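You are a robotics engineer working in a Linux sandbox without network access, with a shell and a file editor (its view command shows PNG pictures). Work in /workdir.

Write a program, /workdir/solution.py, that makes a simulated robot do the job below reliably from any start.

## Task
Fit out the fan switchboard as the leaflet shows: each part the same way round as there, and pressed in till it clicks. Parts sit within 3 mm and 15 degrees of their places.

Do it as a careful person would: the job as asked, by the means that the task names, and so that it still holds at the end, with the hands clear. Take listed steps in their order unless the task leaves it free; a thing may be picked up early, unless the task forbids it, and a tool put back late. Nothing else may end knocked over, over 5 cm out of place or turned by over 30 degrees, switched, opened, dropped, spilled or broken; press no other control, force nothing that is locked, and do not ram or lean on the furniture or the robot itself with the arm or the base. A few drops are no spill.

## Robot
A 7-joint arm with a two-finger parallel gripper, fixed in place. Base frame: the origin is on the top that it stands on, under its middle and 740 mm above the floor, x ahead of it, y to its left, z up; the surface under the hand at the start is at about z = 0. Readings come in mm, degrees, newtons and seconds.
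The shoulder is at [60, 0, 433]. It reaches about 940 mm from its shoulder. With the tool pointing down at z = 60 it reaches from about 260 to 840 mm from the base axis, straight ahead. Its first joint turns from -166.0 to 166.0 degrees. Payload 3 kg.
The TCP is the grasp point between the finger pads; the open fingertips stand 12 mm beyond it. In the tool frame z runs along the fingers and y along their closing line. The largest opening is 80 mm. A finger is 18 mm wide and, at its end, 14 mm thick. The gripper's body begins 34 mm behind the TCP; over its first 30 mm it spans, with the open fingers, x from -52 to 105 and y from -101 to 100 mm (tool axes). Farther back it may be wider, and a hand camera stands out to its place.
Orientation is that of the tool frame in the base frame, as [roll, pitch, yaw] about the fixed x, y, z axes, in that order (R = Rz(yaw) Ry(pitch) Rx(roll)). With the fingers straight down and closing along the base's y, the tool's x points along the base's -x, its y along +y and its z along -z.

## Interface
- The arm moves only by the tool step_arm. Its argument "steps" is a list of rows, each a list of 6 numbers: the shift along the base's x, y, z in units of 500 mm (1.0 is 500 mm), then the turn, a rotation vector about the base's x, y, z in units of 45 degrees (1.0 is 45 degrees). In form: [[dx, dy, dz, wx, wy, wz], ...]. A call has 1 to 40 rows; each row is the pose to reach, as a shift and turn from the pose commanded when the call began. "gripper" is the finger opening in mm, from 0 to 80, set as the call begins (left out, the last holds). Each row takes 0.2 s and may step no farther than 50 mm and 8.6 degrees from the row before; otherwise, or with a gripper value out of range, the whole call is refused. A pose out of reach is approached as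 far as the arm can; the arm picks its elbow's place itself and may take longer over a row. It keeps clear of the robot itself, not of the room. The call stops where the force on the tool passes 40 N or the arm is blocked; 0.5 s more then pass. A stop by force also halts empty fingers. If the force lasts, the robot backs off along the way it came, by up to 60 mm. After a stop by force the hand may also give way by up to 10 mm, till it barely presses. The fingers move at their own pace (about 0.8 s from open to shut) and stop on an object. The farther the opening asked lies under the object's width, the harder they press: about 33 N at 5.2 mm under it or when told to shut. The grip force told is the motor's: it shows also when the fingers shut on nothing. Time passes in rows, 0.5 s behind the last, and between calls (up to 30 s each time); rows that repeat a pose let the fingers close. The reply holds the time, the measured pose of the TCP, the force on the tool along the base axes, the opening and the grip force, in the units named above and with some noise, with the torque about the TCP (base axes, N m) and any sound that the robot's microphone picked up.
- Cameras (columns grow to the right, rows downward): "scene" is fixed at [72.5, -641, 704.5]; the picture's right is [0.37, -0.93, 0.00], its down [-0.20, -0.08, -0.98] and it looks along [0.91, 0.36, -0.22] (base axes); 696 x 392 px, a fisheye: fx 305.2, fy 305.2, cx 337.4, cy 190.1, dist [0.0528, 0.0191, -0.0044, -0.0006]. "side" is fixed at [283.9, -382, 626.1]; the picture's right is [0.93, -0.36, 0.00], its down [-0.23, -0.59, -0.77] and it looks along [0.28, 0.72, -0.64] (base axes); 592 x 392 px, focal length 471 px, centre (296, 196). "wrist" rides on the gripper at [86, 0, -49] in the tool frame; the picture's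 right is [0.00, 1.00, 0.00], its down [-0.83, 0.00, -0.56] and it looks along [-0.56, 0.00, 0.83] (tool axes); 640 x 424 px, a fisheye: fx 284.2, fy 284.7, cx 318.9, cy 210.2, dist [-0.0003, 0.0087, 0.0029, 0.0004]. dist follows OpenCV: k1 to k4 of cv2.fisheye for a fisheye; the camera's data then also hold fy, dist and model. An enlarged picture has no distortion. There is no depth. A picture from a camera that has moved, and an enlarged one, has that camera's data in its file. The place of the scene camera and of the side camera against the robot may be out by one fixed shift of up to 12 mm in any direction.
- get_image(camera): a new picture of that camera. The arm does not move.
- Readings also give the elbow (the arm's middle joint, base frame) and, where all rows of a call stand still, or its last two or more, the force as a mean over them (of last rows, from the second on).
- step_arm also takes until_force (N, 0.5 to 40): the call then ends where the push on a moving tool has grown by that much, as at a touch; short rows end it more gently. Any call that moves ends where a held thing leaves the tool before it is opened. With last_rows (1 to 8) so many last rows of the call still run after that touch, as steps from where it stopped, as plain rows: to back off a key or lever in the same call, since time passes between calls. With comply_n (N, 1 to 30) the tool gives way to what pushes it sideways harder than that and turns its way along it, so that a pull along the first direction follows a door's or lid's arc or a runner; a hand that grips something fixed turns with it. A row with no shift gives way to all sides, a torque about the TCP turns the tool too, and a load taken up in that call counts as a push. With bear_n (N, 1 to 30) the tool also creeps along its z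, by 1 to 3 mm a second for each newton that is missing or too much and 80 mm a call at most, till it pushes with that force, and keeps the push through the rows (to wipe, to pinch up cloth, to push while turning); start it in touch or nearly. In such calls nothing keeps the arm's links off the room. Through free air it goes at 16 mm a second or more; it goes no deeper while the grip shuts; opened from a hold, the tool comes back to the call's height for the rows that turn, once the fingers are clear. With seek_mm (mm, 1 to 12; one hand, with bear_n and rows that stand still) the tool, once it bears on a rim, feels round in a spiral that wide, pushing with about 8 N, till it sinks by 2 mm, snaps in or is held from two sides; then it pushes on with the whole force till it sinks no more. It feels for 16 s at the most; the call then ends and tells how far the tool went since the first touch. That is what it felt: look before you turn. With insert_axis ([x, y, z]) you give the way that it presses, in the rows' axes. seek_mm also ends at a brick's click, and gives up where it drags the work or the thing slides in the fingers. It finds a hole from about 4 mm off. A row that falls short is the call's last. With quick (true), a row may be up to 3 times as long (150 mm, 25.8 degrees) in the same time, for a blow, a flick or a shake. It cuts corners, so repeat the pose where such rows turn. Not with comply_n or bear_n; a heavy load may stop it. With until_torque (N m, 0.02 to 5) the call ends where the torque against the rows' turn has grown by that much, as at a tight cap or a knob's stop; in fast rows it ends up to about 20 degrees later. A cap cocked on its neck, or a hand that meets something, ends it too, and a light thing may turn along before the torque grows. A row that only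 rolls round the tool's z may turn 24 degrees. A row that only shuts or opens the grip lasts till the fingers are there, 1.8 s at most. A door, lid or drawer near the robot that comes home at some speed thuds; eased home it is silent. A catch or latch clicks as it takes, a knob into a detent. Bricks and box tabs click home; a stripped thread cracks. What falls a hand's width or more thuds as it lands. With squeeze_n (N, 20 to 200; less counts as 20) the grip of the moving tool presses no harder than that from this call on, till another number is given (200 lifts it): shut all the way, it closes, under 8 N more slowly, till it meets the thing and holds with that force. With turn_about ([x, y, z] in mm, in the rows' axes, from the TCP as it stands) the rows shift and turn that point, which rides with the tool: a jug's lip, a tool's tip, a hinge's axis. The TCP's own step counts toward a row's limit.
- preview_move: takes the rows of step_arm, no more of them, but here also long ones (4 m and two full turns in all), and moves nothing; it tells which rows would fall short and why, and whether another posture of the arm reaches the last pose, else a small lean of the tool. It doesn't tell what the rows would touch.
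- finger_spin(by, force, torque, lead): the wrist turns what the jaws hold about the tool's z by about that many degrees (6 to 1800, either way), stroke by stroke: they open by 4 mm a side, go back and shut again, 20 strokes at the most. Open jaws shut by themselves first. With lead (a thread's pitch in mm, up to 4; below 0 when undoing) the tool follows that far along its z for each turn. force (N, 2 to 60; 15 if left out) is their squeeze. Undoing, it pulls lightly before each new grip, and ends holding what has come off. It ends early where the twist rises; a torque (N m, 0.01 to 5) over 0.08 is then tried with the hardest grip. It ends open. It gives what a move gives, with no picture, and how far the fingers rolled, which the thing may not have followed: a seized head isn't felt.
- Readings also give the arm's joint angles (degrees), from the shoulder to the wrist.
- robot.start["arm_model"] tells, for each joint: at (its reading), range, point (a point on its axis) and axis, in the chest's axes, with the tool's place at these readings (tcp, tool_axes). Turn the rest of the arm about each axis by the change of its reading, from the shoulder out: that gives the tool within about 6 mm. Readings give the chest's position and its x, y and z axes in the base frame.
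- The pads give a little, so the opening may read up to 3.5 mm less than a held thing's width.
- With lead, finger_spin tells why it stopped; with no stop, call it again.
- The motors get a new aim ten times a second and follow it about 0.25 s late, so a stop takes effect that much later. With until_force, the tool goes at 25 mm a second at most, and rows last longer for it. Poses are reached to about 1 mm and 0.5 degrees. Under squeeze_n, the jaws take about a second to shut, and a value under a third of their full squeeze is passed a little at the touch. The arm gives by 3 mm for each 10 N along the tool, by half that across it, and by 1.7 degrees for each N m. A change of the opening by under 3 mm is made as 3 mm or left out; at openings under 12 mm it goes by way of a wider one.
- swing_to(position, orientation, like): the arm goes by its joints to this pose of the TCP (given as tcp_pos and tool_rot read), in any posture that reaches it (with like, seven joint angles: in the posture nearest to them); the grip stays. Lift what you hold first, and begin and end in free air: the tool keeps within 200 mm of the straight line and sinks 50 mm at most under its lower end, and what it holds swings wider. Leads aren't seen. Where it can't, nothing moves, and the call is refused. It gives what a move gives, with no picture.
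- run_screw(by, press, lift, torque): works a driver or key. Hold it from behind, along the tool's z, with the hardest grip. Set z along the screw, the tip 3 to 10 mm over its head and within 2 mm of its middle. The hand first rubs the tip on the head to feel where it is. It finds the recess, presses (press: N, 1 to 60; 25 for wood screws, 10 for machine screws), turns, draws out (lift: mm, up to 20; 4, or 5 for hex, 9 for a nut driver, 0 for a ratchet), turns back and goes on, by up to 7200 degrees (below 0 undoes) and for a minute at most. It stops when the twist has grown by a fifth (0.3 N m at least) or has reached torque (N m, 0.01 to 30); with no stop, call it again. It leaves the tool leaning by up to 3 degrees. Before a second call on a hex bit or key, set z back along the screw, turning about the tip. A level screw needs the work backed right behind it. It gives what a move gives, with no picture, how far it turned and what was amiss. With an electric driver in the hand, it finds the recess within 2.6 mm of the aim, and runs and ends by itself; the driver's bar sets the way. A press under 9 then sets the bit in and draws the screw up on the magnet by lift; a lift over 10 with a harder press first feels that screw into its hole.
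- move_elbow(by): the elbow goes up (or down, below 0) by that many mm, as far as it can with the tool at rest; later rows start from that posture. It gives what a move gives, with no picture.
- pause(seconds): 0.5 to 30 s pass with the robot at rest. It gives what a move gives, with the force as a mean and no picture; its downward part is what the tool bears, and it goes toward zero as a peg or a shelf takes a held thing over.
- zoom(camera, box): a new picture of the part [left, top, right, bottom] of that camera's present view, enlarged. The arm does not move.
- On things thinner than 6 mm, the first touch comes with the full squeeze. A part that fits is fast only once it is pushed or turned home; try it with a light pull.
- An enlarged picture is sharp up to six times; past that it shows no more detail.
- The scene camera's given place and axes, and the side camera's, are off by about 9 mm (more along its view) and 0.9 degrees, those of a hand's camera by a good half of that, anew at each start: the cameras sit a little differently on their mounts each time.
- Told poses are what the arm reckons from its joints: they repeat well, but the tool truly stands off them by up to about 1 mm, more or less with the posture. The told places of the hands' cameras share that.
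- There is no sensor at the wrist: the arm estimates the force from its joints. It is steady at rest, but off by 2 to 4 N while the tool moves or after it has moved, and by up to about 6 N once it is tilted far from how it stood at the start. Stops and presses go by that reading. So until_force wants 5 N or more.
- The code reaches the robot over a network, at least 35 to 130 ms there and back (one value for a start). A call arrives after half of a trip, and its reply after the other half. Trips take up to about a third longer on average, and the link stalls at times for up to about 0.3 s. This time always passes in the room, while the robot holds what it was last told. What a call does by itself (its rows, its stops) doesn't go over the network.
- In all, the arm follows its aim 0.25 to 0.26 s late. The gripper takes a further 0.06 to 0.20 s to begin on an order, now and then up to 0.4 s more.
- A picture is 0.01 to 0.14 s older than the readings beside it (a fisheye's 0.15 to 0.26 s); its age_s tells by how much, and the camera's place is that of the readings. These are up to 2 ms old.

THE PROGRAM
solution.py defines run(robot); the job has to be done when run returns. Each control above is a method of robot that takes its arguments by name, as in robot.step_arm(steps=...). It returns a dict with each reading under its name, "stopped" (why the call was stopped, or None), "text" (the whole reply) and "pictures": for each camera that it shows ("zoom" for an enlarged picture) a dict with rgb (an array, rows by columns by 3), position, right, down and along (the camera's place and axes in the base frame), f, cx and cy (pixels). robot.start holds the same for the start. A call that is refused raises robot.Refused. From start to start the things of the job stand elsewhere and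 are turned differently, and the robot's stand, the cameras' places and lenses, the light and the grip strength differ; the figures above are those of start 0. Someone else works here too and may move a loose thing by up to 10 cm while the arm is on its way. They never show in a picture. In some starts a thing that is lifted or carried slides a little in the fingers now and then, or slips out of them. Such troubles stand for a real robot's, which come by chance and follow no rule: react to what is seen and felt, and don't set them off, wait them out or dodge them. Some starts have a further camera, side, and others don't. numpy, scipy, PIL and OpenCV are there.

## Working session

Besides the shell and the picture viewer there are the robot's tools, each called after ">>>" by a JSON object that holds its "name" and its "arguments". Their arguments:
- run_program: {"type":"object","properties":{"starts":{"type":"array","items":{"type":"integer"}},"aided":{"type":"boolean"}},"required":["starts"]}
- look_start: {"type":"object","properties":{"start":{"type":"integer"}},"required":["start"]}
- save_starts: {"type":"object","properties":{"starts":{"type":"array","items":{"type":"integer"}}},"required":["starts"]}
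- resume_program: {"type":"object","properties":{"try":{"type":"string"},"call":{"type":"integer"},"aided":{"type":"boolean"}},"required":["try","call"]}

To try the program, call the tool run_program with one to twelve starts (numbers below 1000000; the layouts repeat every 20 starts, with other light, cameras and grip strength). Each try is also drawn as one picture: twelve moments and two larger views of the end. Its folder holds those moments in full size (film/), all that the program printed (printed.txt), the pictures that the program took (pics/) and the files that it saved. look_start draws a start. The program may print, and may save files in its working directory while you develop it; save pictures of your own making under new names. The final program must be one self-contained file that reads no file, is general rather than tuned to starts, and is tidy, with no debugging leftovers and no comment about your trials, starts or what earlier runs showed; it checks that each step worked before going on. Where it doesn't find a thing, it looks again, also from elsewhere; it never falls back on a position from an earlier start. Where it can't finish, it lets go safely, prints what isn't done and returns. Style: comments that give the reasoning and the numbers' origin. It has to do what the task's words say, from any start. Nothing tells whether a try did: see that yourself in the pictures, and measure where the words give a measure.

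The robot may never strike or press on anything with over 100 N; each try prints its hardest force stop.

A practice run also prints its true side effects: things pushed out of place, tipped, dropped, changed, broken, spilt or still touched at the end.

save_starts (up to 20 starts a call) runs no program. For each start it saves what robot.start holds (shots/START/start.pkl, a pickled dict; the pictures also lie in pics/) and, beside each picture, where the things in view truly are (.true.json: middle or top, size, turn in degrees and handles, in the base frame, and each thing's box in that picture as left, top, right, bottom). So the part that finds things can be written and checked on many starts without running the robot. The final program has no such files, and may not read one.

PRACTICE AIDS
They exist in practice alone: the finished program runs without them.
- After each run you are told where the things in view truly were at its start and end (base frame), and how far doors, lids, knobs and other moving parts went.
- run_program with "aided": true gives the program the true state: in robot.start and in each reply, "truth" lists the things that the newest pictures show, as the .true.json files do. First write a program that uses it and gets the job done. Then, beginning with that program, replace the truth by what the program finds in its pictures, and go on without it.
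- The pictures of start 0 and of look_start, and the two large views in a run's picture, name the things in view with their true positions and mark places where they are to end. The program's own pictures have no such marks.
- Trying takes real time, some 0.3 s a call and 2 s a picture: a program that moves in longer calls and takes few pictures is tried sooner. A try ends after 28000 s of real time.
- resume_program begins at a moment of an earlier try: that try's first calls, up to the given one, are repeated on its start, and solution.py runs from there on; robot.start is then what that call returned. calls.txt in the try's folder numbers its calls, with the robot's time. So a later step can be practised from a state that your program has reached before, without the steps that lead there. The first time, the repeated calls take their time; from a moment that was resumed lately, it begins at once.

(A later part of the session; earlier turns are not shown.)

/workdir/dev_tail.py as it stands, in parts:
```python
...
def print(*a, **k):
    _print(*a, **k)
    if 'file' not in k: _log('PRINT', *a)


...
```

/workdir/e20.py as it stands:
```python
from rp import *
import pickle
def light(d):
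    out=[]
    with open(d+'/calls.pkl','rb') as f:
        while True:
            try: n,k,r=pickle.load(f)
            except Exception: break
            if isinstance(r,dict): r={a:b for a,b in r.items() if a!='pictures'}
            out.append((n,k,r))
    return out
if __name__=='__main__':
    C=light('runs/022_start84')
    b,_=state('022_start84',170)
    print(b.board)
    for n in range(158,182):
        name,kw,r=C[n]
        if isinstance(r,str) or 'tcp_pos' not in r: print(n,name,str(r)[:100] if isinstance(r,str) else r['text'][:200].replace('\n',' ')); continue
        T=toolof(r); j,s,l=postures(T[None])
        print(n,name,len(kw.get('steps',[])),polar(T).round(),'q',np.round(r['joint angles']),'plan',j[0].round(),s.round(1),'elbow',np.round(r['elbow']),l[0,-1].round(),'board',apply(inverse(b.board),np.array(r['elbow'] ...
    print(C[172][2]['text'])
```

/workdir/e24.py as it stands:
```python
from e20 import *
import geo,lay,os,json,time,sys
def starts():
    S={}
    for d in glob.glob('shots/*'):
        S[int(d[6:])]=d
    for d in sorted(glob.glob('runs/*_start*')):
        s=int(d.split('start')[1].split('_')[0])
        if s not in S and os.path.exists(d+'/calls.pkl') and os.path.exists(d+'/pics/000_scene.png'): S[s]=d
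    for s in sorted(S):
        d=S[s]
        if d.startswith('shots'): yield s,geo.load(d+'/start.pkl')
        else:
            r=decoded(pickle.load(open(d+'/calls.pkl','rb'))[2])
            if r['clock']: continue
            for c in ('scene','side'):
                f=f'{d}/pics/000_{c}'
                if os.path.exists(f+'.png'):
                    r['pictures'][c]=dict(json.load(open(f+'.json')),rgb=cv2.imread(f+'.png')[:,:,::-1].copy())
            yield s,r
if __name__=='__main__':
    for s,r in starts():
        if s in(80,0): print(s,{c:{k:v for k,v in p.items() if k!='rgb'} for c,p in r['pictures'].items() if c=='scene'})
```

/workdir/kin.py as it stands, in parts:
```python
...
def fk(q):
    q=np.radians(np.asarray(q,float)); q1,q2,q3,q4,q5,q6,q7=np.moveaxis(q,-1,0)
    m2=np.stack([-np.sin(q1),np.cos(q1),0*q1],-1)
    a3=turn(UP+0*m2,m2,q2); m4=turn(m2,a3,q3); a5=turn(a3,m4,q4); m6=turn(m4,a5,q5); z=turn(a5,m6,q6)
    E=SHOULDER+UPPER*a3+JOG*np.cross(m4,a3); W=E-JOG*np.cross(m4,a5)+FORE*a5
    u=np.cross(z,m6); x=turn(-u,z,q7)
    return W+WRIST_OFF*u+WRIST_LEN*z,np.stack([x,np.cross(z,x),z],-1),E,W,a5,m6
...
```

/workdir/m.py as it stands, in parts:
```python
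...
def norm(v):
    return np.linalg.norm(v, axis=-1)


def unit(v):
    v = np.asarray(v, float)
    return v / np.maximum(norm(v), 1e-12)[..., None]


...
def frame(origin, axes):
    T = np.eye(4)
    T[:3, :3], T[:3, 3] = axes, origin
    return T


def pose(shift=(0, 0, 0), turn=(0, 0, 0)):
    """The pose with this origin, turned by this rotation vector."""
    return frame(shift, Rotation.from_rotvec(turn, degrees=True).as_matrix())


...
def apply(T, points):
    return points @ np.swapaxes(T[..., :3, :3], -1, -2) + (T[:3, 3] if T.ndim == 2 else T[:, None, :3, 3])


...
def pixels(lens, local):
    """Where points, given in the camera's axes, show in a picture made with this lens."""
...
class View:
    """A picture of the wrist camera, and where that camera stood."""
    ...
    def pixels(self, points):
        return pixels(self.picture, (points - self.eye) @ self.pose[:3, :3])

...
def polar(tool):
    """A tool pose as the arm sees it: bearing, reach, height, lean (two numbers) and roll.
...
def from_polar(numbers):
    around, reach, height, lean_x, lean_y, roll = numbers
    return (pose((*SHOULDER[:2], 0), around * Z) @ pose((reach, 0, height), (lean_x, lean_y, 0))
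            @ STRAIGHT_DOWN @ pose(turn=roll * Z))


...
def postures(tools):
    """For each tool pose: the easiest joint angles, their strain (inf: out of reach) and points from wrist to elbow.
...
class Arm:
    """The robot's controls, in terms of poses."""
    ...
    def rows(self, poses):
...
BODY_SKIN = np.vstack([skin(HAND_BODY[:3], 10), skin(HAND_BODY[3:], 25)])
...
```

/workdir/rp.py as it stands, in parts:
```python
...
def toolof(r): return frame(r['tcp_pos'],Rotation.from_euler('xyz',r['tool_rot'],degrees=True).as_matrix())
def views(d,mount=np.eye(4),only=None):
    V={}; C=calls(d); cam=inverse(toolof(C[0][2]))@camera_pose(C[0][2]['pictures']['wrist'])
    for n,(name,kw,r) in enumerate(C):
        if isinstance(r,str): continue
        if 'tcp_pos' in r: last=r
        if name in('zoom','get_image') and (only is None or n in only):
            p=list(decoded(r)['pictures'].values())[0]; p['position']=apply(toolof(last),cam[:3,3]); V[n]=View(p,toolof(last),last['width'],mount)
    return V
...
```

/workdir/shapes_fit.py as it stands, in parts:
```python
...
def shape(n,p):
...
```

>>> {"name": "resume_program", "arguments": {"try": "025_start197", "call": 2}}

```text
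start 197: the program crashed; ended at 3 s after 0 calls; force stops 0; side effects: none; picture: runs/026_start197/film.png
truly, at the start (base frame, mm): white switch module middle [59.0, 533.0, 11.0], turned -124.0 degrees; white switch module middle [242.0, 697.0, 11.0], turned 137.0 degrees; white switch module middle [151.0, 627.0, 11.0], turned -82.0 degrees; white switch module middle [321.0, 668.0, 11.0], turned 114.0 degrees; red indicator module middle [328.0, 761.0, 11.0], turned 152.0 degrees; ivory fuse holder middle [85.0, 742.0, 11.0], turned -146.0 degrees; cream fan regulator middle [219.0, 240.0, 20.0], turned -93.0 degrees; grey dimmer module middle [296.0, 178.0, 11.0], turned 168.0 degrees; white socket module middle [55.0, 306.0, 15.0], turned -28.0 degrees; green fuse carrier middle [246.0, 775.0, 8.0], turned 93.0 degrees; blue regulator knob middle [440.0, 125.0, 8.0], turned 129.0 degrees; black dimmer knob middle [44.0, 382.0, 8.0], turned 61.0 degrees; fan switchboard middle [233.0, 450.0, 23.0], turned -90.0 degrees
truly, at the end (base frame, mm): white switch module middle [59.0, 533.0, 11.0], turned -124.0 degrees; white switch module middle [242.0, 697.0, 11.0], turned 137.0 degrees; white switch module middle [151.0, 627.0, 11.0], turned -82.0 degrees; white switch module middle [321.0, 668.0, 11.0], turned 114.0 degrees; red indicator module middle [328.0, 761.0, 11.0], turned 152.0 degrees; ivory fuse holder middle [85.0, 742.0, 11.0], turned -146.0 degrees; cream fan regulator middle [219.0, 240.0, 20.0], turned -93.0 degrees; grey dimmer module middle [296.0, 178.0, 11.0], turned 168.0 degrees; white socket module middle [55.0, 306.0, 15.0], turned -28.0 degrees; green fuse carrier middle [246.0, 775.0, 8.0], turned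 93.0 degrees; blue regulator knob middle [440.0, 125.0, 8.0], turned 129.0 degrees; black dimmer knob middle [44.0, 382.0, 8.0], turned 61.0 degrees; fan switchboard middle [233.0, 450.0, 23.0], turned -90.0 degrees
Traceback (most recent call last):
  File "solution.py", line 1963, in run
    arm = Arm(robot)
  File "solution.py", line 872, in __init__
    self.lens = robot.start['pictures']['wrist']
                ~~~~~~~~~~~~~~~~~~~~~~~^^^^^^^^^
KeyError: 'wrist'
```

```bash
cd /workdir && sed -i "s/^    arm = Arm(robot)\$/    robot.start['pictures'] = robot.get_image(camera='wrist')['pictures']; arm = Arm(robot)/" solution.py && tail -22 solution.py | head -5; python - <<'EOF'
import cv2,numpy as np
a=[cv2.resize(cv2.imread(f'shots/{s}/pics/000_{c}.png'),(640,392)) for s,c in ((197,'scene'),(197,'side'),(144,'scene'),(177,'scene'))]
cv2.imwrite('v/a.png',np.vstack([np.hstack(a[:2]),np.hstack(a[2:])]))
EOF
```

```text
def run(robot):
    np.set_printoptions(suppress=True, precision=0)
    robot.start['pictures'] = robot.get_image(camera='wrist')['pictures']; arm = Arm(robot)
    arm.move([raised(arm.tool, 60)])
```

>>> {"name": "resume_program", "arguments": {"try": "025_start197", "call": 2}}

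```text
start 197: the program ran to its end; ended at 7 s after 9 calls; force stops 0; side effects: none; picture: runs/027_start197/film.png
truly, at the start (base frame, mm): white switch module middle [59.0, 533.0, 11.0], turned -124.0 degrees; white switch module middle [242.0, 697.0, 11.0], turned 137.0 degrees; white switch module middle [151.0, 627.0, 11.0], turned -82.0 degrees; white switch module middle [321.0, 668.0, 11.0], turned 114.0 degrees; red indicator module middle [328.0, 761.0, 11.0], turned 152.0 degrees; ivory fuse holder middle [85.0, 742.0, 11.0], turned -146.0 degrees; cream fan regulator middle [219.0, 240.0, 20.0], turned -93.0 degrees; grey dimmer module middle [296.0, 178.0, 11.0], turned 168.0 degrees; white socket module middle [55.0, 306.0, 15.0], turned -28.0 degrees; green fuse carrier middle [246.0, 775.0, 8.0], turned 93.0 degrees; blue regulator knob middle [440.0, 125.0, 8.0], turned 129.0 degrees; black dimmer knob middle [44.0, 382.0, 8.0], turned 61.0 degrees; fan switchboard middle [233.0, 450.0, 23.0], turned -90.0 degrees
truly, at the end (base frame, mm): white switch module middle [59.0, 533.0, 11.0], turned -124.0 degrees; white switch module middle [242.0, 697.0, 11.0], turned 137.0 degrees; white switch module middle [151.0, 627.0, 11.0], turned -82.0 degrees; white switch module middle [321.0, 668.0, 11.0], turned 114.0 degrees; red indicator module middle [328.0, 761.0, 11.0], turned 152.0 degrees; ivory fuse holder middle [85.0, 742.0, 11.0], turned -146.0 degrees; cream fan regulator middle [219.0, 240.0, 20.0], turned -93.0 degrees; grey dimmer module middle [296.0, 178.0, 11.0], turned 168.0 degrees; white socket module middle [55.0, 306.0, 15.0], turned -28.0 degrees; green fuse carrier middle [246.0, 775.0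, 8.0], turned 93.0 degrees; blue regulator knob middle [440.0, 125.0, 8.0], turned 129.0 degrees; black dimmer knob middle [44.0, 382.0, 8.0], turned 61.0 degrees
[ 53. -49.  62. 153.  48.  65.  41.] [117. -25.  -1. 157.  -0.  48.  77.]
0.25 like [ 69. -43.  46. 154.  36.  61.  50.] REFUSED it found no way there; nothing moved
0.33 like [ 74. -41.  41. 154.  32.  60.  53.] REFUSED it found no way there; nothing moved
0.5 like [ 85. -37.  31. 155.  24.  57.  59.] REFUSED it found no way there; nothing moved
1 like [117. -25.  -1. 157.  -0.  48.  77.] REFUSED it found no way there; nothing moved
elbow [ 55. -47.  61. 153.  46.  64.  42.] [-116.1, -126.1, 677.0] [-102.  334.  350.]
elbow [ 55. -47.  61. 153.  46.  64.  42.] [-116.1, -126.1, 677.0] [-102.  334.  350.]
end like [117. -25.  -1. 157.  -0.  48.  77.] REFUSED it found no way there; nothing moved
```

View /workdir/v/a.png

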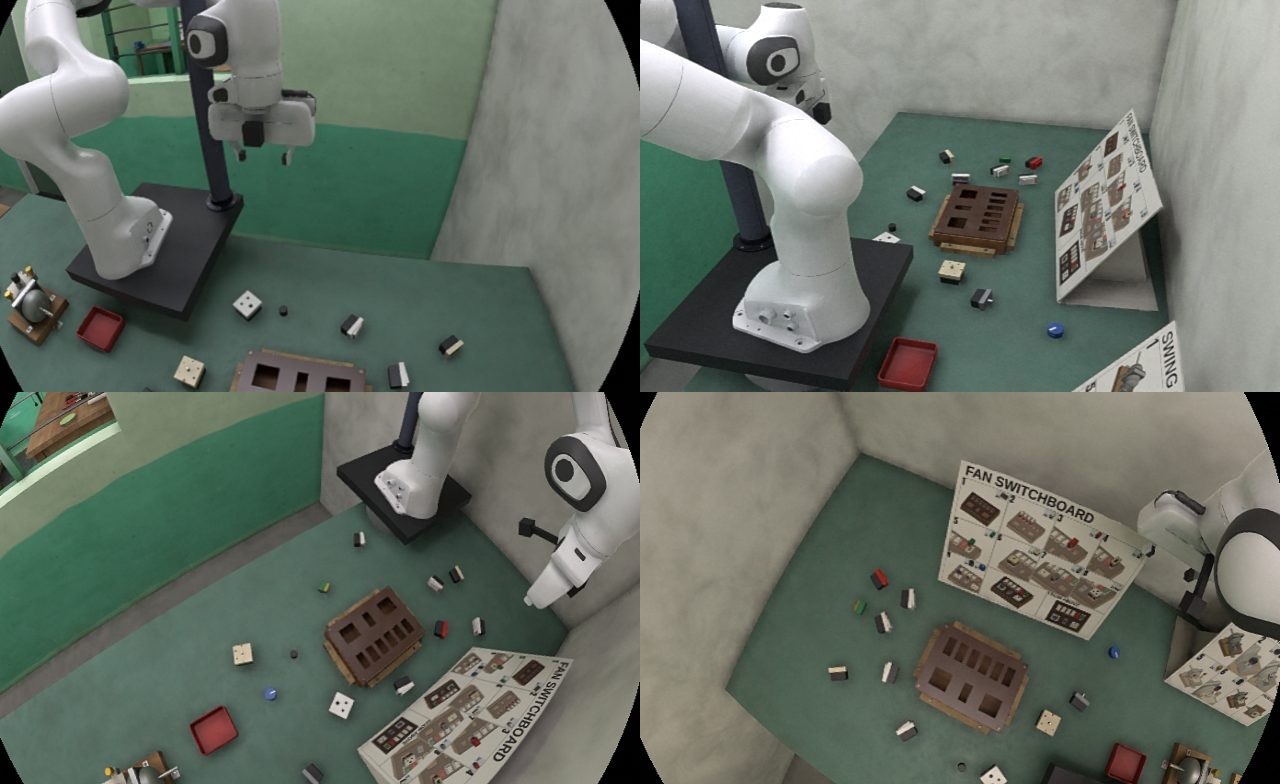

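```bash
cd /workdir && cat > e32.py <<'EOF'
from e24 import *
ims=[];P=[]
for s,r in starts():
    for c in ('scene','side'):
        p=r['pictures'][c]; v=View(p,toolof(r),80,np.eye(4))
        pts=np.array([(-60,190,100),(-60,190,800),(-60,190,1000)])
        loc=(pts-v.eye)@v.pose[:3,:3]
        u=v.pixels(pts); h,w=p['rgb'].shape[:2]
        ok=(u>5).all(1)&(u[:,0]<w-5)&(u[:,1]<h-5)&(loc[:,2]>0)
        if ok[1] and len(ims)<6:
            im=p['rgb'][:,:,::-1].copy()
            for z in range(100,1301,100):
                q=v.pixels(np.array([-60,190,z])); cv2.circle(im,tuple(map(int,q)),2,(0,255,255),-1); cv2.putText(im,str(z),(int(q[0])+4,int(q[1])),0,.35,(0,0,255))
            ims.append(cv2.resize(im,(640,392))); print(s,c,v.eye.round(),ok)
while len(ims)<6: ims.append(np.zeros((392,640,3),np.uint8))
cv2.imwrite('v/a.png',np.vstack([np.hstack(ims[i:i+2]) for i in (0,2,4)]))
EOF
python e32.py; cat m.py > solution.py && cat >> solution.py <<'EOF'

def run(robot):
    np.set_printoptions(suppress=True, precision=0)
    robot.start['pictures'] = robot.get_image(camera='wrist')['pictures']; arm = Arm(robot)
    p = polar(arm.tool)
    for reach in (300, 400, 500):
        for H in (500, 650, 750, 850):
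            way = [from_polar(n) for n in np.linspace(p, (p[0], reach, H, 0, 0, 0), 12)[1:]] + [from_polar(n) for n in np.linspace((p[0], reach, H, 0, 0, 0), (50, reach, H, 0, 0, 0), 14)[1:]]
            way += [from_polar(n) for n in np.linspace((50, reach, H, 0, 0, 0), (50, 400, 320, 0, 0, 0), 10)[1:]]
            t = robot.preview_move(steps=arm.rows(way))['text']
            print(reach, H, t[:150].replace('\n', ' '))
    for goal in ((60, 400, 320), (60, 400, 600), (20, 400, 500)):
        T = from_polar((*goal, 0, 0, 0))
        try:
            r = robot.swing_to(position=T[:3, 3].tolist(), orientation=Rotation.from_matrix(T[:3, :3]).as_euler('xyz', degrees=True).tolist())
            print(goal, r['joint angles'], r['clock']); break
        except robot.Refused as e: print(goal, e)
EOF
```

```text
16 scene [  50. -475.  551.] [False  True  True]
36 scene [393. 626. 547.] [ True  True False]
47 scene [403. 626. 547.] [False  True False]
72 scene [ 227. -478.  702.] [ True  True False]
91 scene [  59. -629.  702.] [ True  True False]
158 scene [389. 628. 706.] [ True  True False]
```

>>> {"name": "resume_program", "arguments": {"try": "025_start197", "call": 2}}

```text
start 197: the program ran to its end; ended at 4 s after 16 calls; force stops 0; side effects: none; picture: runs/028_start197/film.png
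truly, at the start (base frame, mm): white switch module middle [59.0, 533.0, 11.0], turned -124.0 degrees; white switch module middle [242.0, 697.0, 11.0], turned 137.0 degrees; white switch module middle [151.0, 627.0, 11.0], turned -82.0 degrees; white switch module middle [321.0, 668.0, 11.0], turned 114.0 degrees; red indicator module middle [328.0, 761.0, 11.0], turned 152.0 degrees; ivory fuse holder middle [85.0, 742.0, 11.0], turned -146.0 degrees; cream fan regulator middle [219.0, 240.0, 20.0], turned -93.0 degrees; grey dimmer module middle [296.0, 178.0, 11.0], turned 168.0 degrees; white socket module middle [55.0, 306.0, 15.0], turned -28.0 degrees; green fuse carrier middle [246.0, 775.0, 8.0], turned 93.0 degrees; blue regulator knob middle [440.0, 125.0, 8.0], turned 129.0 degrees; black dimmer knob middle [44.0, 382.0, 8.0], turned 61.0 degrees; fan switchboard middle [233.0, 450.0, 23.0], turned -90.0 degrees
truly, at the end (base frame, mm): white switch module middle [59.0, 533.0, 11.0], turned -124.0 degrees; white switch module middle [242.0, 697.0, 11.0], turned 137.0 degrees; white switch module middle [151.0, 627.0, 11.0], turned -82.0 degrees; white switch module middle [321.0, 668.0, 11.0], turned 114.0 degrees; red indicator module middle [328.0, 761.0, 11.0], turned 152.0 degrees; ivory fuse holder middle [85.0, 742.0, 11.0], turned -146.0 degrees; cream fan regulator middle [219.0, 240.0, 20.0], turned -93.0 degrees; grey dimmer module middle [296.0, 178.0, 11.0], turned 168.0 degrees; white socket module middle [55.0, 306.0, 15.0], turned -28.0 degrees; green fuse carrier middle [246.0, 775.0, 8.0], turned 93.0 degrees; blue regulator knob middle [440.0, 125.0, 8.0], turned 129.0 degrees; black dimmer knob middle [44.0, 382.0, 8.0], turned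 61.0 degrees; fan switchboard middle [233.0, 450.0, 23.0], turned -90.0 degrees
300 500 would fall short: row 3, 4, 5, 6, 7, 8, 9, 10, 11, 12, 13, 14, 15, 16, 17, 18, 19, 20, 21, 22, 23, 24, 25, 26, 27, 28, 29, 30, 31, 32, 33 (row 3: the 
300 650 would fall short: row 3, 4, 5, 6, 7, 8, 9, 10, 11, 12, 13, 14, 15, 16, 17, 18, 19, 20, 21, 22, 23, 24, 25, 26, 27, 28, 29, 30, 31, 32, 33 (row 3: the 
300 750 would fall short: row 3, 4, 5, 6, 7, 8, 9, 10, 11, 12, 13, 14, 15, 16, 17, 18, 19, 20, 21, 22, 23, 24, 25, 26, 27, 28, 29, 30, 31, 32, 33 (row 3: the 
300 850 would fall short: row 3, 4, 5, 6, 7, 8, 9, 10, 11, 12, 13, 14, 15, 16, 17, 18, 19, 20, 21, 22, 23, 24, 25, 26, 27, 28, 29, 30, 31, 32, 33 (row 3: the 
400 500 would fall short: row 13, 14, 15, 16, 17, 18, 19, 20, 21, 22, 23, 24, 25, 26, 27, 28, 29, 30, 31, 32, 33 (row 13: the arm would meet the robot's body;
400 650 would fall short: row 11, 12, 13, 14, 15, 16, 17, 18, 19, 20, 21, 22, 23, 24, 25, 26, 27, 28, 29, 30, 31, 32, 33 (row 11: the arm would meet the robot
400 750 would fall short: row 9, 10, 11, 12, 13, 14, 15, 16, 17, 18, 19, 20, 21, 22, 23, 24, 25, 26, 27, 28, 29, 30, 31, 32, 33 (row 9: the arm would meet the
400 850 would fall short: row 7, 8, 9, 10, 11, 12, 13, 14, 15, 16, 17, 18, 19, 20, 21, 22, 23, 24, 25, 26, 27, 28, 29, 30, 31, 32, 33 (row 7: the arm would me
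500 500 would fall short: row 14, 15, 16, 17, 18, 19, 20, 21, 22, 23, 24, 25, 26, 27, 28, 29, 30, 31, 32, 33 (row 14: the arm would meet the robot's body; sho
500 650 would fall short: row 10, 12, 13, 14, 15, 16, 17, 18, 19, 20, 21, 22, 23, 24, 25, 26, 27, 28, 29, 30, 31, 32, 33 (row 10: the arm would meet the robot
500 750 would fall short: row 8, 10, 11, 12, 13, 14, 15, 16, 17, 18, 19, 20, 21, 22, 23, 24, 25, 26, 27, 28, 29, 30, 31, 32, 33 (row 8: the arm would meet the
500 850 would fall short: row 7, 8, 9, 10, 11, 12, 13, 14, 15, 16, 17, 18, 19, 20, 21, 22, 23, 24, 25, 26, 27, 28, 29, 30, 31, 32, 33 (row 7: the arm would me
(60, 400, 320) it found no way there; nothing moved
(60, 400, 600) it found no way there; nothing moved
(20, 400, 500) it found no way there; nothing moved
```

View /workdir/v/a.png

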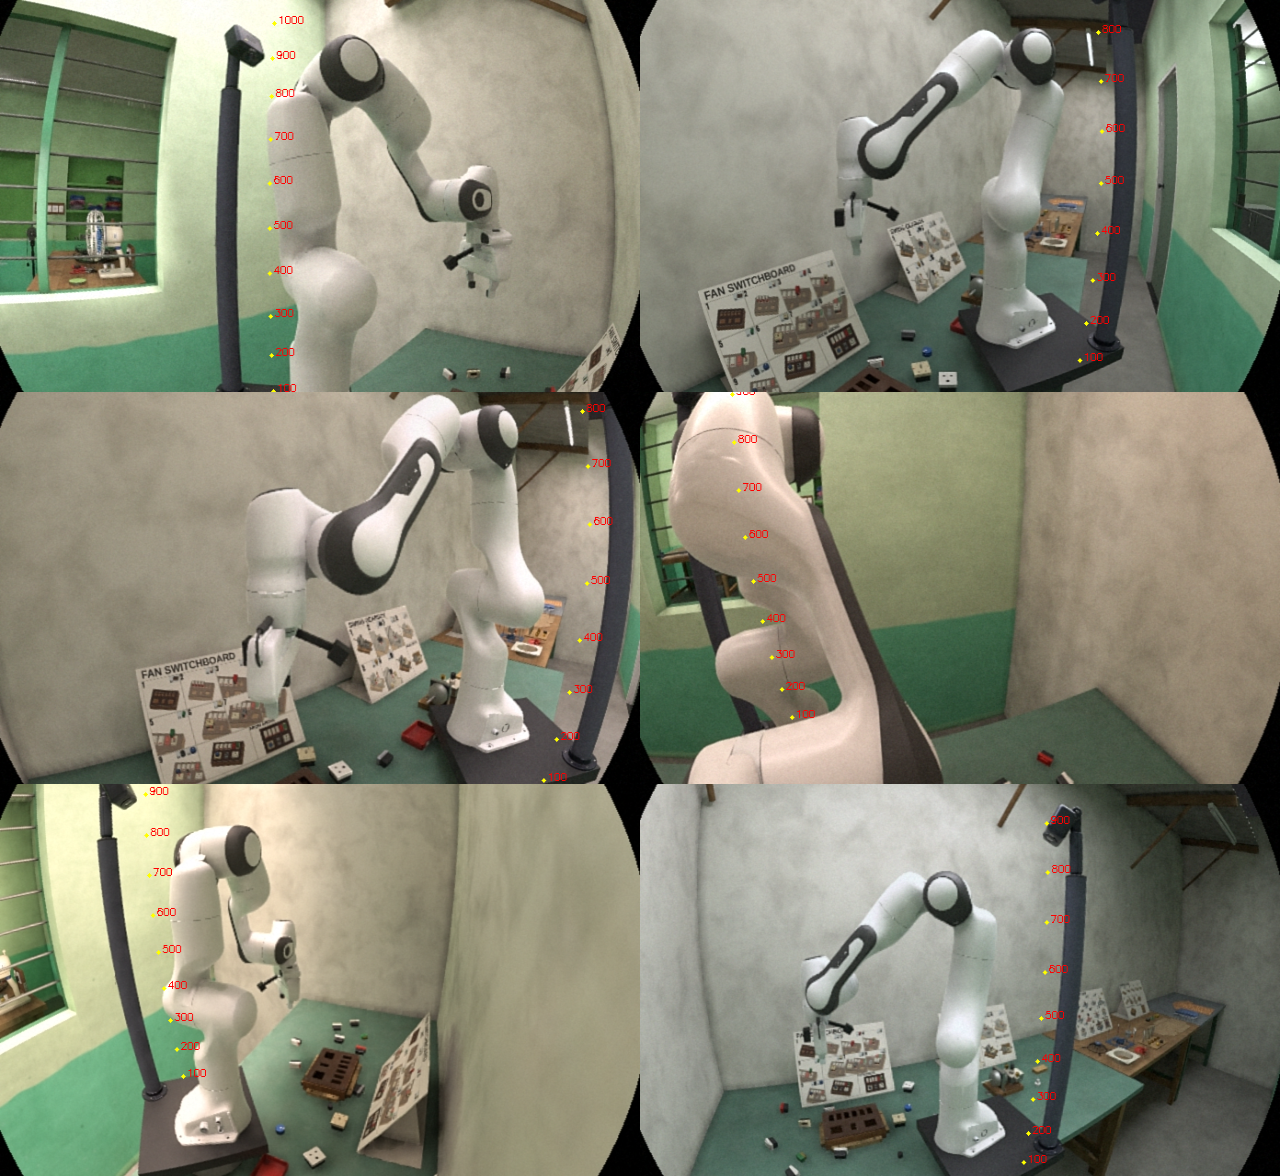

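```bash
cd /workdir && cat > e33.py <<'EOF'
from e24 import *
import kin
from scipy.optimize import least_squares
S={s:r for s,r in starts() if s in (16,36,47,72,91,158,197)}
def V(s,c='scene'): return View(S[s]['pictures'][c],toolof(S[s]),80,np.eye(4))
# pixel positions of the mast's foot in the tiles (640x392)
obs=[(36,(1104-640,342)),(47,(578,762-392)),(91,(153,1093-784)),(158,(1048-640,1146-784)),(197,(221,202))]
def res(p): return np.concatenate([V_[s].pixels(np.array([*p,105.]))-np.array(u)*(696/640,1) for s,u in obs])
V_={s:V(s) for s in S}
o=least_squares(res,(-150,180)); print(o.x,o.fun.round())
top=[(16,(240,28)),(158,(1070-640,805-784))]
o2=least_squares(lambda p:np.concatenate([V_[s].pixels(p)-np.array(u)*(696/640,1) for s,u in top]),(-150,180,950)); print(o2.x,o2.fun.round())
for q in ([48,-48,76,158,60,56,74],[43,-49,73,149,54,63,-40],[-2,-86,76,128,78,98,10]):
    p,R,E,W,a5,m6=kin.fk(q); print(p.round(),E.round(),W.round(),(W-384*a5).round(), [(W-k*a5).round()[:2] for k in (50,100,150,200)])
EOF
python e33.py; cat runs/025_start197/log.txt | sed -n '20,50p' | cut -c1-130 | awk 'NR%3==0'
```

```text
[-165.83  167.79] [ 1.  0. -5.  2. -1. -8. -2. -4.  1. -6.]
[-153.77  174.22  974.08] [-2.  3. -2. -2.]
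[-96. 324. 275.] [-148. -111.  659.] [-121.  238.  481.] [-210.  -69.  694.] [array([-133.,  198.]), array([-144.,  158.]), array([-156.,  118.]), array([-167.,   78.])]
[-115.  363.  323.] [-157.  -94.  659.] [-136.  276.  530.] [-216.  -57.  702.] [array([-146.,  233.]), array([-157.,  189.]), array([-167.,  146.]), array([-178.,  103.])]
[ -2. 494. 342.] [-251.   91.  475.] [-62. 427. 548.] [-313.  142.  492.] [array([-95., 390.]), array([-127.,  353.]), array([-160.,  316.]), array([-193.,  279.])]
      PREVIEW 34 (row 6: the arm would meet the robot's body; short by 8.0 mm and 4.0 degrees; another posture of the arm reaches 
      PREVIEW 37 (row 6: the arm would meet the robot's body; short by 16.0 mm and 7.0 degrees; another posture of the arm reaches
      PREVIEW 43 (row 3: the arm would meet the robot's body; short by 12.0 mm and 5.0 degrees; another posture of the arm reaches
      PREVIEW 44 (row 4: the arm would meet the robot's body; short by 16.0 mm and 7.0 degrees; another posture of the arm reaches
      PREVIEW 47 (row 6: the arm would meet the robot's body; short by 4.0 mm and 4.0 degrees; another posture of the arm reaches 
      PREVIEW 50 (row 3: the arm would meet the robot's body; short by 16.0 mm and 0.0 degrees; another posture of the arm reaches
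      PREVIEW 53 (row 3: the arm would meet the robot's body; short by 9.0 mm and 4.0 degrees; another posture of the arm reaches 
   SETBACK 55 in survey the board is nowhere to be seen
      PREVIEW 57 (row 4: the arm would meet the robot's body; short by 16.0 mm and 7.0 degrees; another posture of the arm reaches
      PREVIEW 60 (row 9: the arm would meet the robot's body; short by 2.0 mm and 3.0 degrees; another posture of the arm reaches 
```

View /workdir/runs/025_start197/film.png

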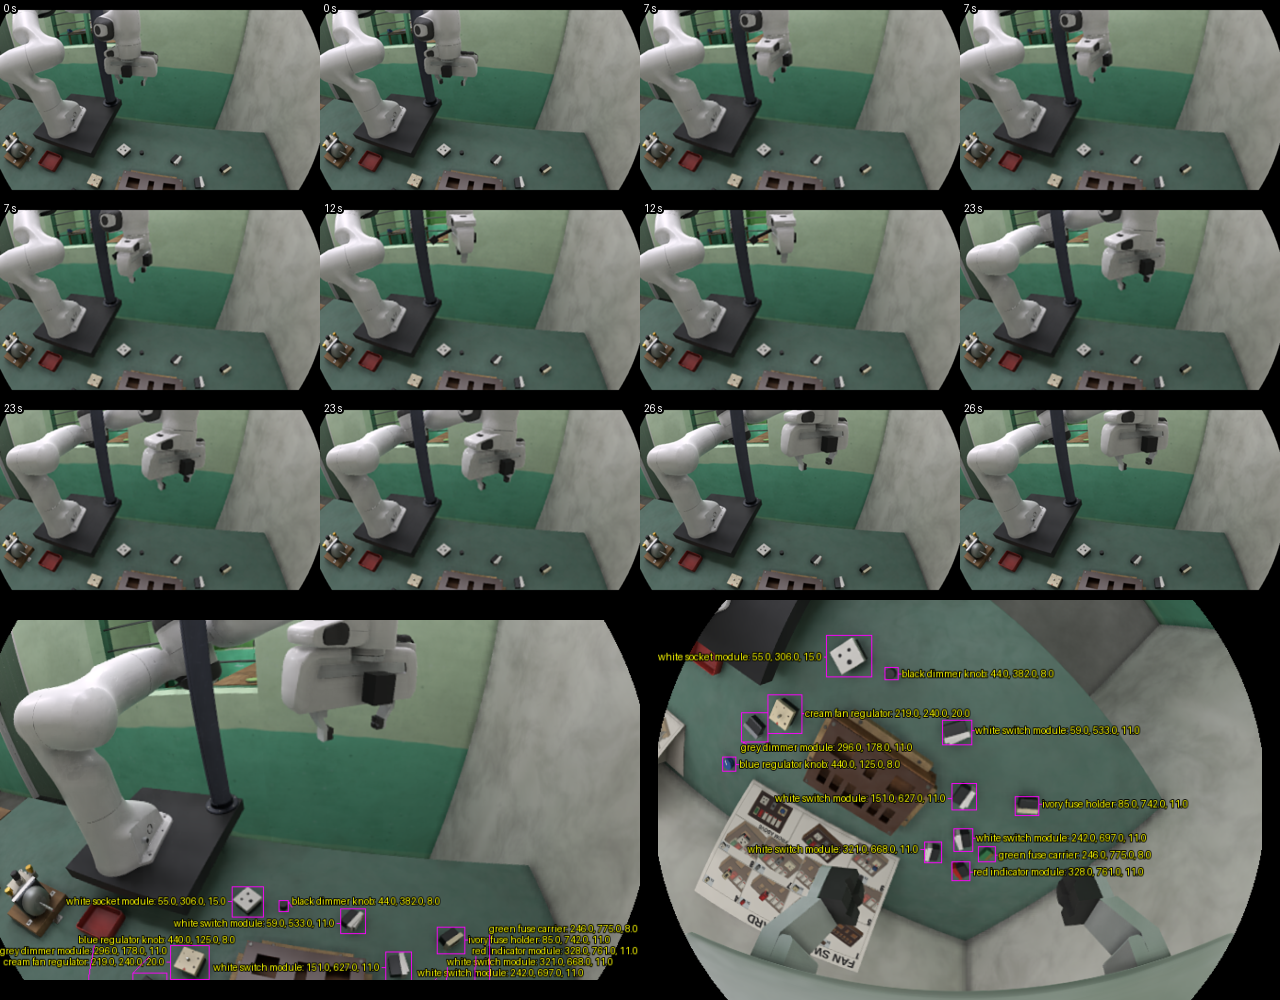

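>>> {"name": "save_starts", "arguments": {"starts": [217,237,257,277,297,317,337,357,377,397,417,437,457,477,497,517,537,557,577,597]}}

```text
shots/217: start.pkl, pics/000_scene.true.json, pics/000_wrist.true.json, pics/000_side.true.json
shots/237: start.pkl, pics/000_scene.true.json, pics/000_wrist.true.json, pics/000_side.true.json
shots/257: start.pkl, pics/000_scene.true.json, pics/000_wrist.true.json, pics/000_side.true.json
shots/277: start.pkl, pics/000_scene.true.json, pics/000_wrist.true.json, pics/000_side.true.json
shots/297: start.pkl, pics/000_scene.true.json, pics/000_wrist.true.json, pics/000_side.true.json
shots/317: start.pkl, pics/000_scene.true.json, pics/000_wrist.true.json, pics/000_side.true.json
shots/337: start.pkl, pics/000_scene.true.json, pics/000_wrist.true.json, pics/000_side.true.json
shots/357: start.pkl, pics/000_scene.true.json, pics/000_wrist.true.json, pics/000_side.true.json
shots/377: start.pkl, pics/000_scene.true.json, pics/000_wrist.true.json, pics/000_side.true.json
shots/397: start.pkl, pics/000_scene.true.json, pics/000_wrist.true.json, pics/000_side.true.json
shots/417: start.pkl, pics/000_scene.true.json, pics/000_wrist.true.json, pics/000_side.true.json
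shots/437: start.pkl, pics/000_scene.true.json, pics/000_wrist.true.json, pics/000_side.true.json
shots/457: start.pkl, pics/000_scene.true.json, pics/000_wrist.true.json, pics/000_side.true.json
shots/477: start.pkl, pics/000_scene.true.json, pics/000_wrist.true.json, pics/000_side.true.json
shots/497: start.pkl, pics/000_scene.true.json, pics/000_wrist.true.json, pics/000_side.true.json
shots/517: start.pkl, pics/000_scene.true.json, pics/000_wrist.true.json, pics/000_side.true.json
shots/537: start.pkl, pics/000_scene.true.json, pics/000_wrist.true.json, pics/000_side.true.json
shots/557: start.pkl, pics/000_scene.true.json, pics/000_wrist.true.json, pics/000_side.true.json
shots/577: start.pkl, pics/000_scene.true.json, pics/000_wrist.true.json, pics/000_side.true.json
shots/597: start.pkl, pics/000_scene.true.json, pics/000_wrist.true.json, pics/000_side.true.json
```

>>> {"name": "save_starts", "arguments": {"starts": [203,223,243,263,283,303,323,343,363,383,403,423,443,463,483,503,523,543,563,583]}}

```text
shots/203: start.pkl, pics/000_scene.true.json, pics/000_wrist.true.json, pics/000_side.true.json
shots/223: start.pkl, pics/000_scene.true.json, pics/000_wrist.true.json, pics/000_side.true.json
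shots/243: start.pkl, pics/000_scene.true.json, pics/000_wrist.true.json, pics/000_side.true.json
shots/263: start.pkl, pics/000_scene.true.json, pics/000_wrist.true.json, pics/000_side.true.json
shots/283: start.pkl, pics/000_scene.true.json, pics/000_wrist.true.json, pics/000_side.true.json
shots/303: start.pkl, pics/000_scene.true.json, pics/000_wrist.true.json, pics/000_side.true.json
shots/323: start.pkl, pics/000_scene.true.json, pics/000_wrist.true.json, pics/000_side.true.json
shots/343: start.pkl, pics/000_scene.true.json, pics/000_wrist.true.json, pics/000_side.true.json
shots/363: start.pkl, pics/000_scene.true.json, pics/000_wrist.true.json, pics/000_side.true.json
shots/383: start.pkl, pics/000_scene.true.json, pics/000_wrist.true.json, pics/000_side.true.json
shots/403: start.pkl, pics/000_scene.true.json, pics/000_wrist.true.json, pics/000_side.true.json
shots/423: start.pkl, pics/000_scene.true.json, pics/000_wrist.true.json, pics/000_side.true.json
shots/443: start.pkl, pics/000_scene.true.json, pics/000_wrist.true.json, pics/000_side.true.json
shots/463: start.pkl, pics/000_scene.true.json, pics/000_wrist.true.json, pics/000_side.true.json
shots/483: start.pkl, pics/000_scene.true.json, pics/000_wrist.true.json, pics/000_side.true.json
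shots/503: start.pkl, pics/000_scene.true.json, pics/000_wrist.true.json, pics/000_side.true.json
shots/523: start.pkl, pics/000_scene.true.json, pics/000_wrist.true.json, pics/000_side.true.json
shots/543: start.pkl, pics/000_scene.true.json, pics/000_wrist.true.json, pics/000_side.true.json
shots/563: start.pkl, pics/000_scene.true.json, pics/000_wrist.true.json, pics/000_side.true.json
shots/583: start.pkl, pics/000_scene.true.json, pics/000_wrist.true.json, pics/000_side.true.json
```

```bash
cd /workdir; df -h . | tail -1; cat > e29.py <<'EOF'
from e24 import *
out=[]
for s,r in starts():
    T=toolof(r); j,st,l=postures(T[None]); q=np.array(r['joint angles'])
    if s%20 in (3,17): out.append((round(polar(T)[0]),round(abs(q-j[0]).max()),s,polar(T).round()[[1,2]].tolist(),q.round().tolist()))
print(len(out))
for o in sorted(out)[::-1][:16]: print(*o)
EOF
python e29.py
```

```text
/dev/vda        252G  7.1G   75G   9% /
54
119 11 237 [579.0, 285.0] [133.0, 17.0, -15.0, 120.0, 6.0, 44.0, 114.0]
116 55 197 [357.0, 275.0] [48.0, -48.0, 76.0, 158.0, 60.0, 56.0, 74.0]
115 38 217 [465.0, 316.0] [77.0, -5.0, 38.0, 142.0, 5.0, 42.0, 111.0]
115 11 563 [530.0, 280.0] [128.0, 10.0, -14.0, 131.0, 4.0, 40.0, 112.0]
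114 3 277 [486.0, 253.0] [127.0, 7.0, -12.0, 140.0, 3.0, 33.0, 112.0]
112 53 463 [354.0, 302.0] [48.0, -52.0, 70.0, 158.0, 57.0, 62.0, 71.0]
111 0 403 [395.0, 320.0] [96.0, -17.0, 15.0, 155.0, 7.0, 42.0, 106.0]
110 4 503 [563.0, 320.0] [127.0, 11.0, -18.0, 123.0, 5.0, 47.0, 106.0]
110 3 437 [390.0, 343.0] [94.0, -21.0, 16.0, 154.0, 8.0, 46.0, 104.0]
109 18 597 [567.0, 347.0] [126.0, 9.0, -18.0, 121.0, 4.0, 51.0, 106.0]
107 39 297 [428.0, 348.0] [67.0, -18.0, 40.0, 147.0, 15.0, 48.0, 95.0]
105 51 57 [497.0, 353.0] [55.0, -5.0, 50.0, 134.0, 5.0, 49.0, 102.0]
100 49 383 [395.0, 283.0] [54.0, -16.0, 49.0, 156.0, 20.0, 36.0, 86.0]
97 47 543 [379.0, 282.0] [54.0, -19.0, 47.0, 158.0, 23.0, 37.0, 81.0]
97 42 163 [406.0, 304.0] [56.0, -16.0, 42.0, 153.0, 17.0, 40.0, 84.0]
95 32 477 [461.0, 311.0] [64.0, -5.0, 32.0, 143.0, 4.0, 41.0, 92.0]
```

```bash
cd /workdir && cat > e34.py <<'EOF'
from e24 import *
import kin
from scipy.optimize import least_squares
v=views('025_start197')[14]
for u in ((392,252),(470,135),(420,400)):   # floor / green wall junction in the lookout picture
    o=least_squares(lambda p:v.pixels(np.array([*p,-740.]))-u,(-500,500)); print('floor edge',o.x.round())
MAST=np.array([-160,172.])
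def report(way):
    for a,b in zip(way,way[1:]):
        q=np.linspace(a,b,21); p,R,E,W,a5,m6=kin.fk(q)
        T=np.array([frame(pp,RR) for pp,RR in zip(p,R)])
        hand=apply(T,BODY_SKIN)
        pts={'wrist':W[:,None],'flange':(p-207*R[:,:,2])[:,None],'br+':W[:,None]+75*m6[:,None]-np.arange(0,250,50)[:,None]*a5[:,None],'br-':W[:,None]-75*m6[:,None]-np.arange(0,250,50)[:,None]*a5[:,None],'fore':W[:,None]-np.arange(270,390,50)[:,None]*a5[:,None],'elbow':E[:,None],'hand':hand}
        def gap(P): return np.hypot(norm(P[...,:2]-MAST),(P[...,2]-980).clip(0)).min().round()
        d=unit(p[-1]-p[0]); off=norm((p-p[0])-((p-p[0])@d)[:,None]*d).max()
        print(np.round(b),'tcp',p[-1].round(),{k:int(gap(P)) for k,P in pts.items()},'xmin',hand[...,0].min().round(),'off',off.round(),'sink',(min(p[0,2],p[-1,2])-p[:,2].min()).round())
if __name__=='__main__':
  for q0 in ([48,-48,76,158,60,56,74],[48,-52,70,158,57,62,71]):
    print('start'); q0=np.array(q0,float)
    report([q0,q0,q0+(0,0,0,-35,0,0,0),np.array([48,-30,76,75,60,56,74]),np.array([60,-20,20,60,0,60,0]),np.array([80,-20,0,110,0,60,0]),np.array([80,-15,0,154,0,41,0])])
EOF
python e34.py
```

```text
floor edge [-889. 1028.]
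floor edge [-842.  299.]
floor edge [-2970.  3113.]
start
[ 48. -48.  76. 158.  60.  56.  74.] tcp [-96. 324. 275.] {'wrist': 77, 'flange': 163, 'br+': 57, 'br-': 95, 'fore': 152, 'elbow': 283, 'hand': 60} xmin -207.0 off 0.0 sink 0.0
[ 48. -48.  76. 123.  60.  56.  74.] tcp [-368.  396.  475.] {'wrist': 76, 'flange': 163, 'br+': 57, 'br-': 3, 'fore': 152, 'elbow': 283, 'hand': 60} xmin -452.0 off 27.0 sink 0.0
[ 48 -30  76  75  60  56  74] tcp [-547.  278.  878.] {'wrist': 162, 'flange': 220, 'br+': 193, 'br-': 47, 'fore': 193, 'elbow': 233, 'hand': 168} xmin -570.0 off 53.0 sink 0.0
[ 60 -20  20  60   0  60   0] tcp [  52.  395. 1144.] {'wrist': 60, 'flange': 142, 'br+': 63, 'br-': 12, 'fore': 184, 'elbow': 232, 'hand': 116} xmin -563.0 off 72.0 sink 0.0
[ 80 -20   0 110   0  60   0] tcp [153. 525. 705.] {'wrist': 211, 'flange': 265, 'br+': 113, 'br-': 261, 'fore': 236, 'elbow': 259, 'hand': 220} xmin -70.0 off 51.0 sink 0.0
[ 80 -15   0 154   0  41   0] tcp [129. 394. 317.] {'wrist': 306, 'flange': 365, 'br+': 173, 'br-': 322, 'fore': 247, 'elbow': 280, 'hand': 279} xmin 25.0 off 41.0 sink 0.0
start
[ 48. -52.  70. 158.  57.  62.  71.] tcp [-76. 327. 302.] {'wrist': 91, 'flange': 176, 'br+': 45, 'br-': 106, 'fore': 156, 'elbow': 292, 'hand': 76} xmin -187.0 off 0.0 sink 0.0
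[ 48. -52.  70. 123.  57.  62.  71.] tcp [-334.  402.  504.] {'wrist': 86, 'flange': 174, 'br+': 45, 'br-': 5, 'fore': 156, 'elbow': 292, 'hand': 73} xmin -423.0 off 26.0 sink 0.0
[ 48 -30  76  75  60  56  74] tcp [-547.  278.  878.] {'wrist': 146, 'flange': 207, 'br+': 181, 'br-': 33, 'fore': 193, 'elbow': 233, 'hand': 152} xmin -567.0 off 57.0 sink 0.0
[ 60 -20  20  60   0  60   0] tcp [  52.  395. 1144.] {'wrist': 60, 'flange': 142, 'br+': 63, 'br-': 12, 'fore': 184, 'elbow': 232, 'hand': 116} xmin -563.0 off 72.0 sink 0.0
[ 80 -20   0 110   0  60   0] tcp [153. 525. 705.] {'wrist': 211, 'flange': 265, 'br+': 113, 'br-': 261, 'fore': 236, 'elbow': 259, 'hand': 220} xmin -70.0 off 51.0 sink 0.0
[ 80 -15   0 154   0  41   0] tcp [129. 394. 317.] {'wrist': 306, 'flange': 365, 'br+': 173, 'br-': 322, 'fore': 247, 'elbow': 280, 'hand': 279} xmin 25.0 off 41.0 sink 0.0
```

```bash
cd /workdir && cat > e35.py <<'EOF'
from e34 import *
for q0 in ([48,-48,76,158,60,56,74],[48,-52,70,158,57,62,71]):
  for up in ((-20,50,60),(-30,50,60),(-25,40,70)):
    print('start',up); q0=np.array(q0,float)
    A=q0+(0,0,0,-40,0,0,0)
    report([q0,A,np.array([q0[0],up[0],q0[2],up[1],0,up[2],0]),np.array([70,up[0],0,up[1],0,up[2],0]),np.array([70,-20,0,110,0,60,0]),np.array([70,-15,0,154,0,41,0])])
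EOF
python e35.py | tail -n +4 | sed "s/'br-': [0-9]*, //; s/'//g"; sed -n 1,60p src/s1_geometry.py
```

```text
start (-20, 50, 60)
[ 48. -48.  76. 118.  60.  56.  74.] tcp [-404.  390.  508.] {wrist: 76, flange: 163, br+: 57, fore: 152, elbow: 283, hand: 60} xmin -482.0 off 35.0 sink 0.0
[ 48. -20.  76.  50.   0.  60.   0.] tcp [-398.  286. 1078.] {wrist: 143, flange: 215, br+: 186, fore: 194, elbow: 210, hand: 157} xmin -577.0 off 97.0 sink 0.0
[ 70 -20   0  50   0  60   0] tcp [ 162.  279. 1220.] {wrist: 116, flange: 198, br+: 108, fore: 198, elbow: 210, hand: 109} xmin -470.0 off 62.0 sink 0.0
[ 70 -20   0 110   0  60   0] tcp [242. 501. 705.] {wrist: 301, flange: 349, br+: 191, fore: 266, elbow: 290, hand: 288} xmin 32.0 off 76.0 sink 0.0
[ 70 -15   0 154   0  41   0] tcp [197. 376. 317.] {wrist: 349, flange: 411, br+: 202, fore: 266, elbow: 280, hand: 322} xmin 91.0 off 41.0 sink 0.0
start (-30, 50, 60)
[ 48. -48.  76. 118.  60.  56.  74.] tcp [-404.  390.  508.] {wrist: 76, flange: 163, br+: 57, fore: 152, elbow: 283, hand: 60} xmin -482.0 off 35.0 sink 0.0
[ 48. -30.  76.  50.   0.  60.   0.] tcp [-472.  204. 1052.] {wrist: 179, flange: 232, br+: 211, fore: 204, elbow: 233, hand: 188} xmin -604.0 off 84.0 sink 0.0
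[ 70 -30   0  50   0  60   0] tcp [ 113.  146. 1260.] {wrist: 182, flange: 251, br+: 188, fore: 246, elbow: 233, hand: 104} xmin -541.0 off 68.0 sink 0.0
[ 70 -20   0 110   0  60   0] tcp [242. 501. 705.] {wrist: 291, flange: 335, br+: 191, fore: 266, elbow: 290, hand: 265} xmin -17.0 off 103.0 sink 0.0
[ 70 -15   0 154   0  41   0] tcp [197. 376. 317.] {wrist: 349, flange: 411, br+: 202, fore: 266, elbow: 280, hand: 322} xmin 91.0 off 41.0 sink 0.0
start (-25, 40, 70)
[ 48. -48.  76. 118.  60.  56.  74.] tcp [-404.  390.  508.] {wrist: 76, flange: 163, br+: 57, fore: 152, elbow: 283, hand: 60} xmin -482.0 off 35.0 sink 0.0
[ 48. -25.  76.  40.   0.  70.   0.] tcp [-413.  187. 1095.] {wrist: 179, flange: 232, br+: 211, fore: 204, elbow: 221, hand: 167} xmin -598.0 off 111.0 sink 0.0
[ 70 -25   0  40   0  70   0] tcp [ 115.  150. 1252.] {wrist: 202, flange: 266, br+: 204, fore: 243, elbow: 221, hand: 108} xmin -484.0 off 57.0 sink 0.0
[ 70 -20   0 110   0  60   0] tcp [242. 501. 705.] {wrist: 296, flange: 344, br+: 191, fore: 266, elbow: 290, hand: 269} xmin -15.0 off 106.0 sink 0.0
[ 70 -15   0 154   0  41   0] tcp [197. 376. 317.] {wrist: 349, flange: 411, br+: 202, fore: 266, elbow: 280, hand: 322} xmin 91.0 off 41.0 sink 0.0
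start (-20, 50, 60)
[ 48. -52.  70. 118.  57.  62.  71.] tcp [-369.  396.  537.] {wrist: 86, flange: 174, br+: 45, fore: 156, elbow: 292, hand: 73} xmin -453.0 off 34.0 sink 0.0
[ 48. -20.  70.  50.   0.  60.   0.] tcp [-351.  314. 1097.] {wrist: 123, flange: 197, br+: 160, fore: 192, elbow: 210, hand: 135} xmin -539.0 off 93.0 sink 0.0
[ 70 -20   0  50   0  60   0] tcp [ 162.  279. 1220.] {wrist: 113, flange: 195, br+: 105, fore: 195, elbow: 210, hand: 111} xmin -430.0 off 50.0 sink 0.0
[ 70 -20   0 110   0  60   0] tcp [242. 501. 705.] {wrist: 301, flange: 349, br+: 191, fore: 266, elbow: 290, hand: 288} xmin 32.0 off 76.0 sink 0.0
[ 70 -15   0 154   0  41   0] tcp [197. 376. 317.] {wrist: 349, flange: 411, br+: 202, fore: 266, elbow: 280, hand: 322} xmin 91.0 off 41.0 sink 0.0
start (-30, 50, 60)
[ 48. -52.  70. 118.  57.  62.  71.] tcp [-369.  396.  537.] {wrist: 86, flange: 174, br+: 45, fore: 156, elbow: 292, hand: 73} xmin -453.0 off 34.0 sink 0.0
[ 48. -30.  70.  50.   0.  60.   0.] tcp [-428.  228. 1079.] {wrist: 161, flange: 216, br+: 200, fore: 210, elbow: 231, hand: 168} xmin -566.0 off 83.0 sink 0.0
[ 70 -30   0  50   0  60   0] tcp [ 113.  146. 1260.] {wrist: 178, flange: 247, br+: 185, fore: 241, elbow: 231, hand: 102} xmin -505.0 off 55.0 sink 0.0
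[ 70 -20   0 110   0  60   0] tcp [242. 501. 705.] {wrist: 291, flange: 335, br+: 191, fore: 266, elbow: 290, hand: 265} xmin -17.0 off 103.0 sink 0.0
[ 70 -15   0 154   0  41   0] tcp [197. 376. 317.] {wrist: 349, flange: 411, br+: 202, fore: 266, elbow: 280, hand: 322} xmin 91.0 off 41.0 sink 0.0
start (-25, 40, 70)
[ 48. -52.  70. 118.  57.  62.  71.] tcp [-369.  396.  537.] {wrist: 86, flange: 174, br+: 45, fore: 156, elbow: 292, hand: 73} xmin -453.0 off 34.0 sink 0.0
[ 48. -25.  70.  40.   0.  70.   0.] tcp [-372.  210. 1116.] {wrist: 161, flange: 216, br+: 200, fore: 210, elbow: 220, hand: 138} xmin -562.0 off 107.0 sink 0.0
[ 70 -25   0  40   0  70   0] tcp [ 115.  150. 1252.] {wrist: 197, flange: 262, br+: 200, fore: 240, elbow: 220, hand: 105} xmin -450.0 off 46.0 sink 0.0
[ 70 -20   0 110   0  60   0] tcp [242. 501. 705.] {wrist: 296, flange: 344, br+: 191, fore: 266, elbow: 290, hand: 269} xmin -15.0 off 106.0 sink 0.0
[ 70 -15   0 154   0  41   0] tcp [197. 376. 317.] {wrist: 349, flange: 411, br+: 202, fore: 266, elbow: 280, hand: 322} xmin 91.0 off 41.0 sink 0.0
"""Fit out the fan switchboard as its leaflet shows.

Only the wrist camera is used. The board is found first and serves to calibrate
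that camera; then the bench is searched for the parts. A part that lies on its
side is stood up on a free spot, taken again from above, lined up with its seat
in one picture that shows both, and pressed in till it clicks.

Lengths are in mm, angles in degrees, forces in N. A pose is a 4 x 4 matrix, in
the robot's base frame unless said otherwise.
"""
import contextlib
import itertools
from collections import Counter

import cv2
import numpy as np
from scipy import fft, ndimage
from scipy.spatial import ConvexHull
from scipy.spatial.transform import Rotation


class Setback(Exception):
    """A step did not work out; the caller looks again and tries anew."""


class Slip(Setback):
    """The part has slid in the fingers, or out of them."""


# ---------------------------------------------------------------- geometry

X, Y, Z = np.eye(3)


def dot(a, b):
    return np.sum(a * b, -1)


def norm(v):
    return np.linalg.norm(v, axis=-1)


def unit(v):
    v = np.asarray(v, float)
    return v / np.maximum(norm(v), 1e-12)[..., None]


def heading(degrees):
    """The level unit vector (or vectors) at this bearing."""
    a = np.radians(degrees)
    return np.stack([np.cos(a), np.sin(a), 0 * a], -1)


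def bearing(v):
    return np.degrees(np.arctan2(v[..., 1], v[..., 0]))


def wrap(degrees):
    return (degrees + 180) % 360 - 180
```

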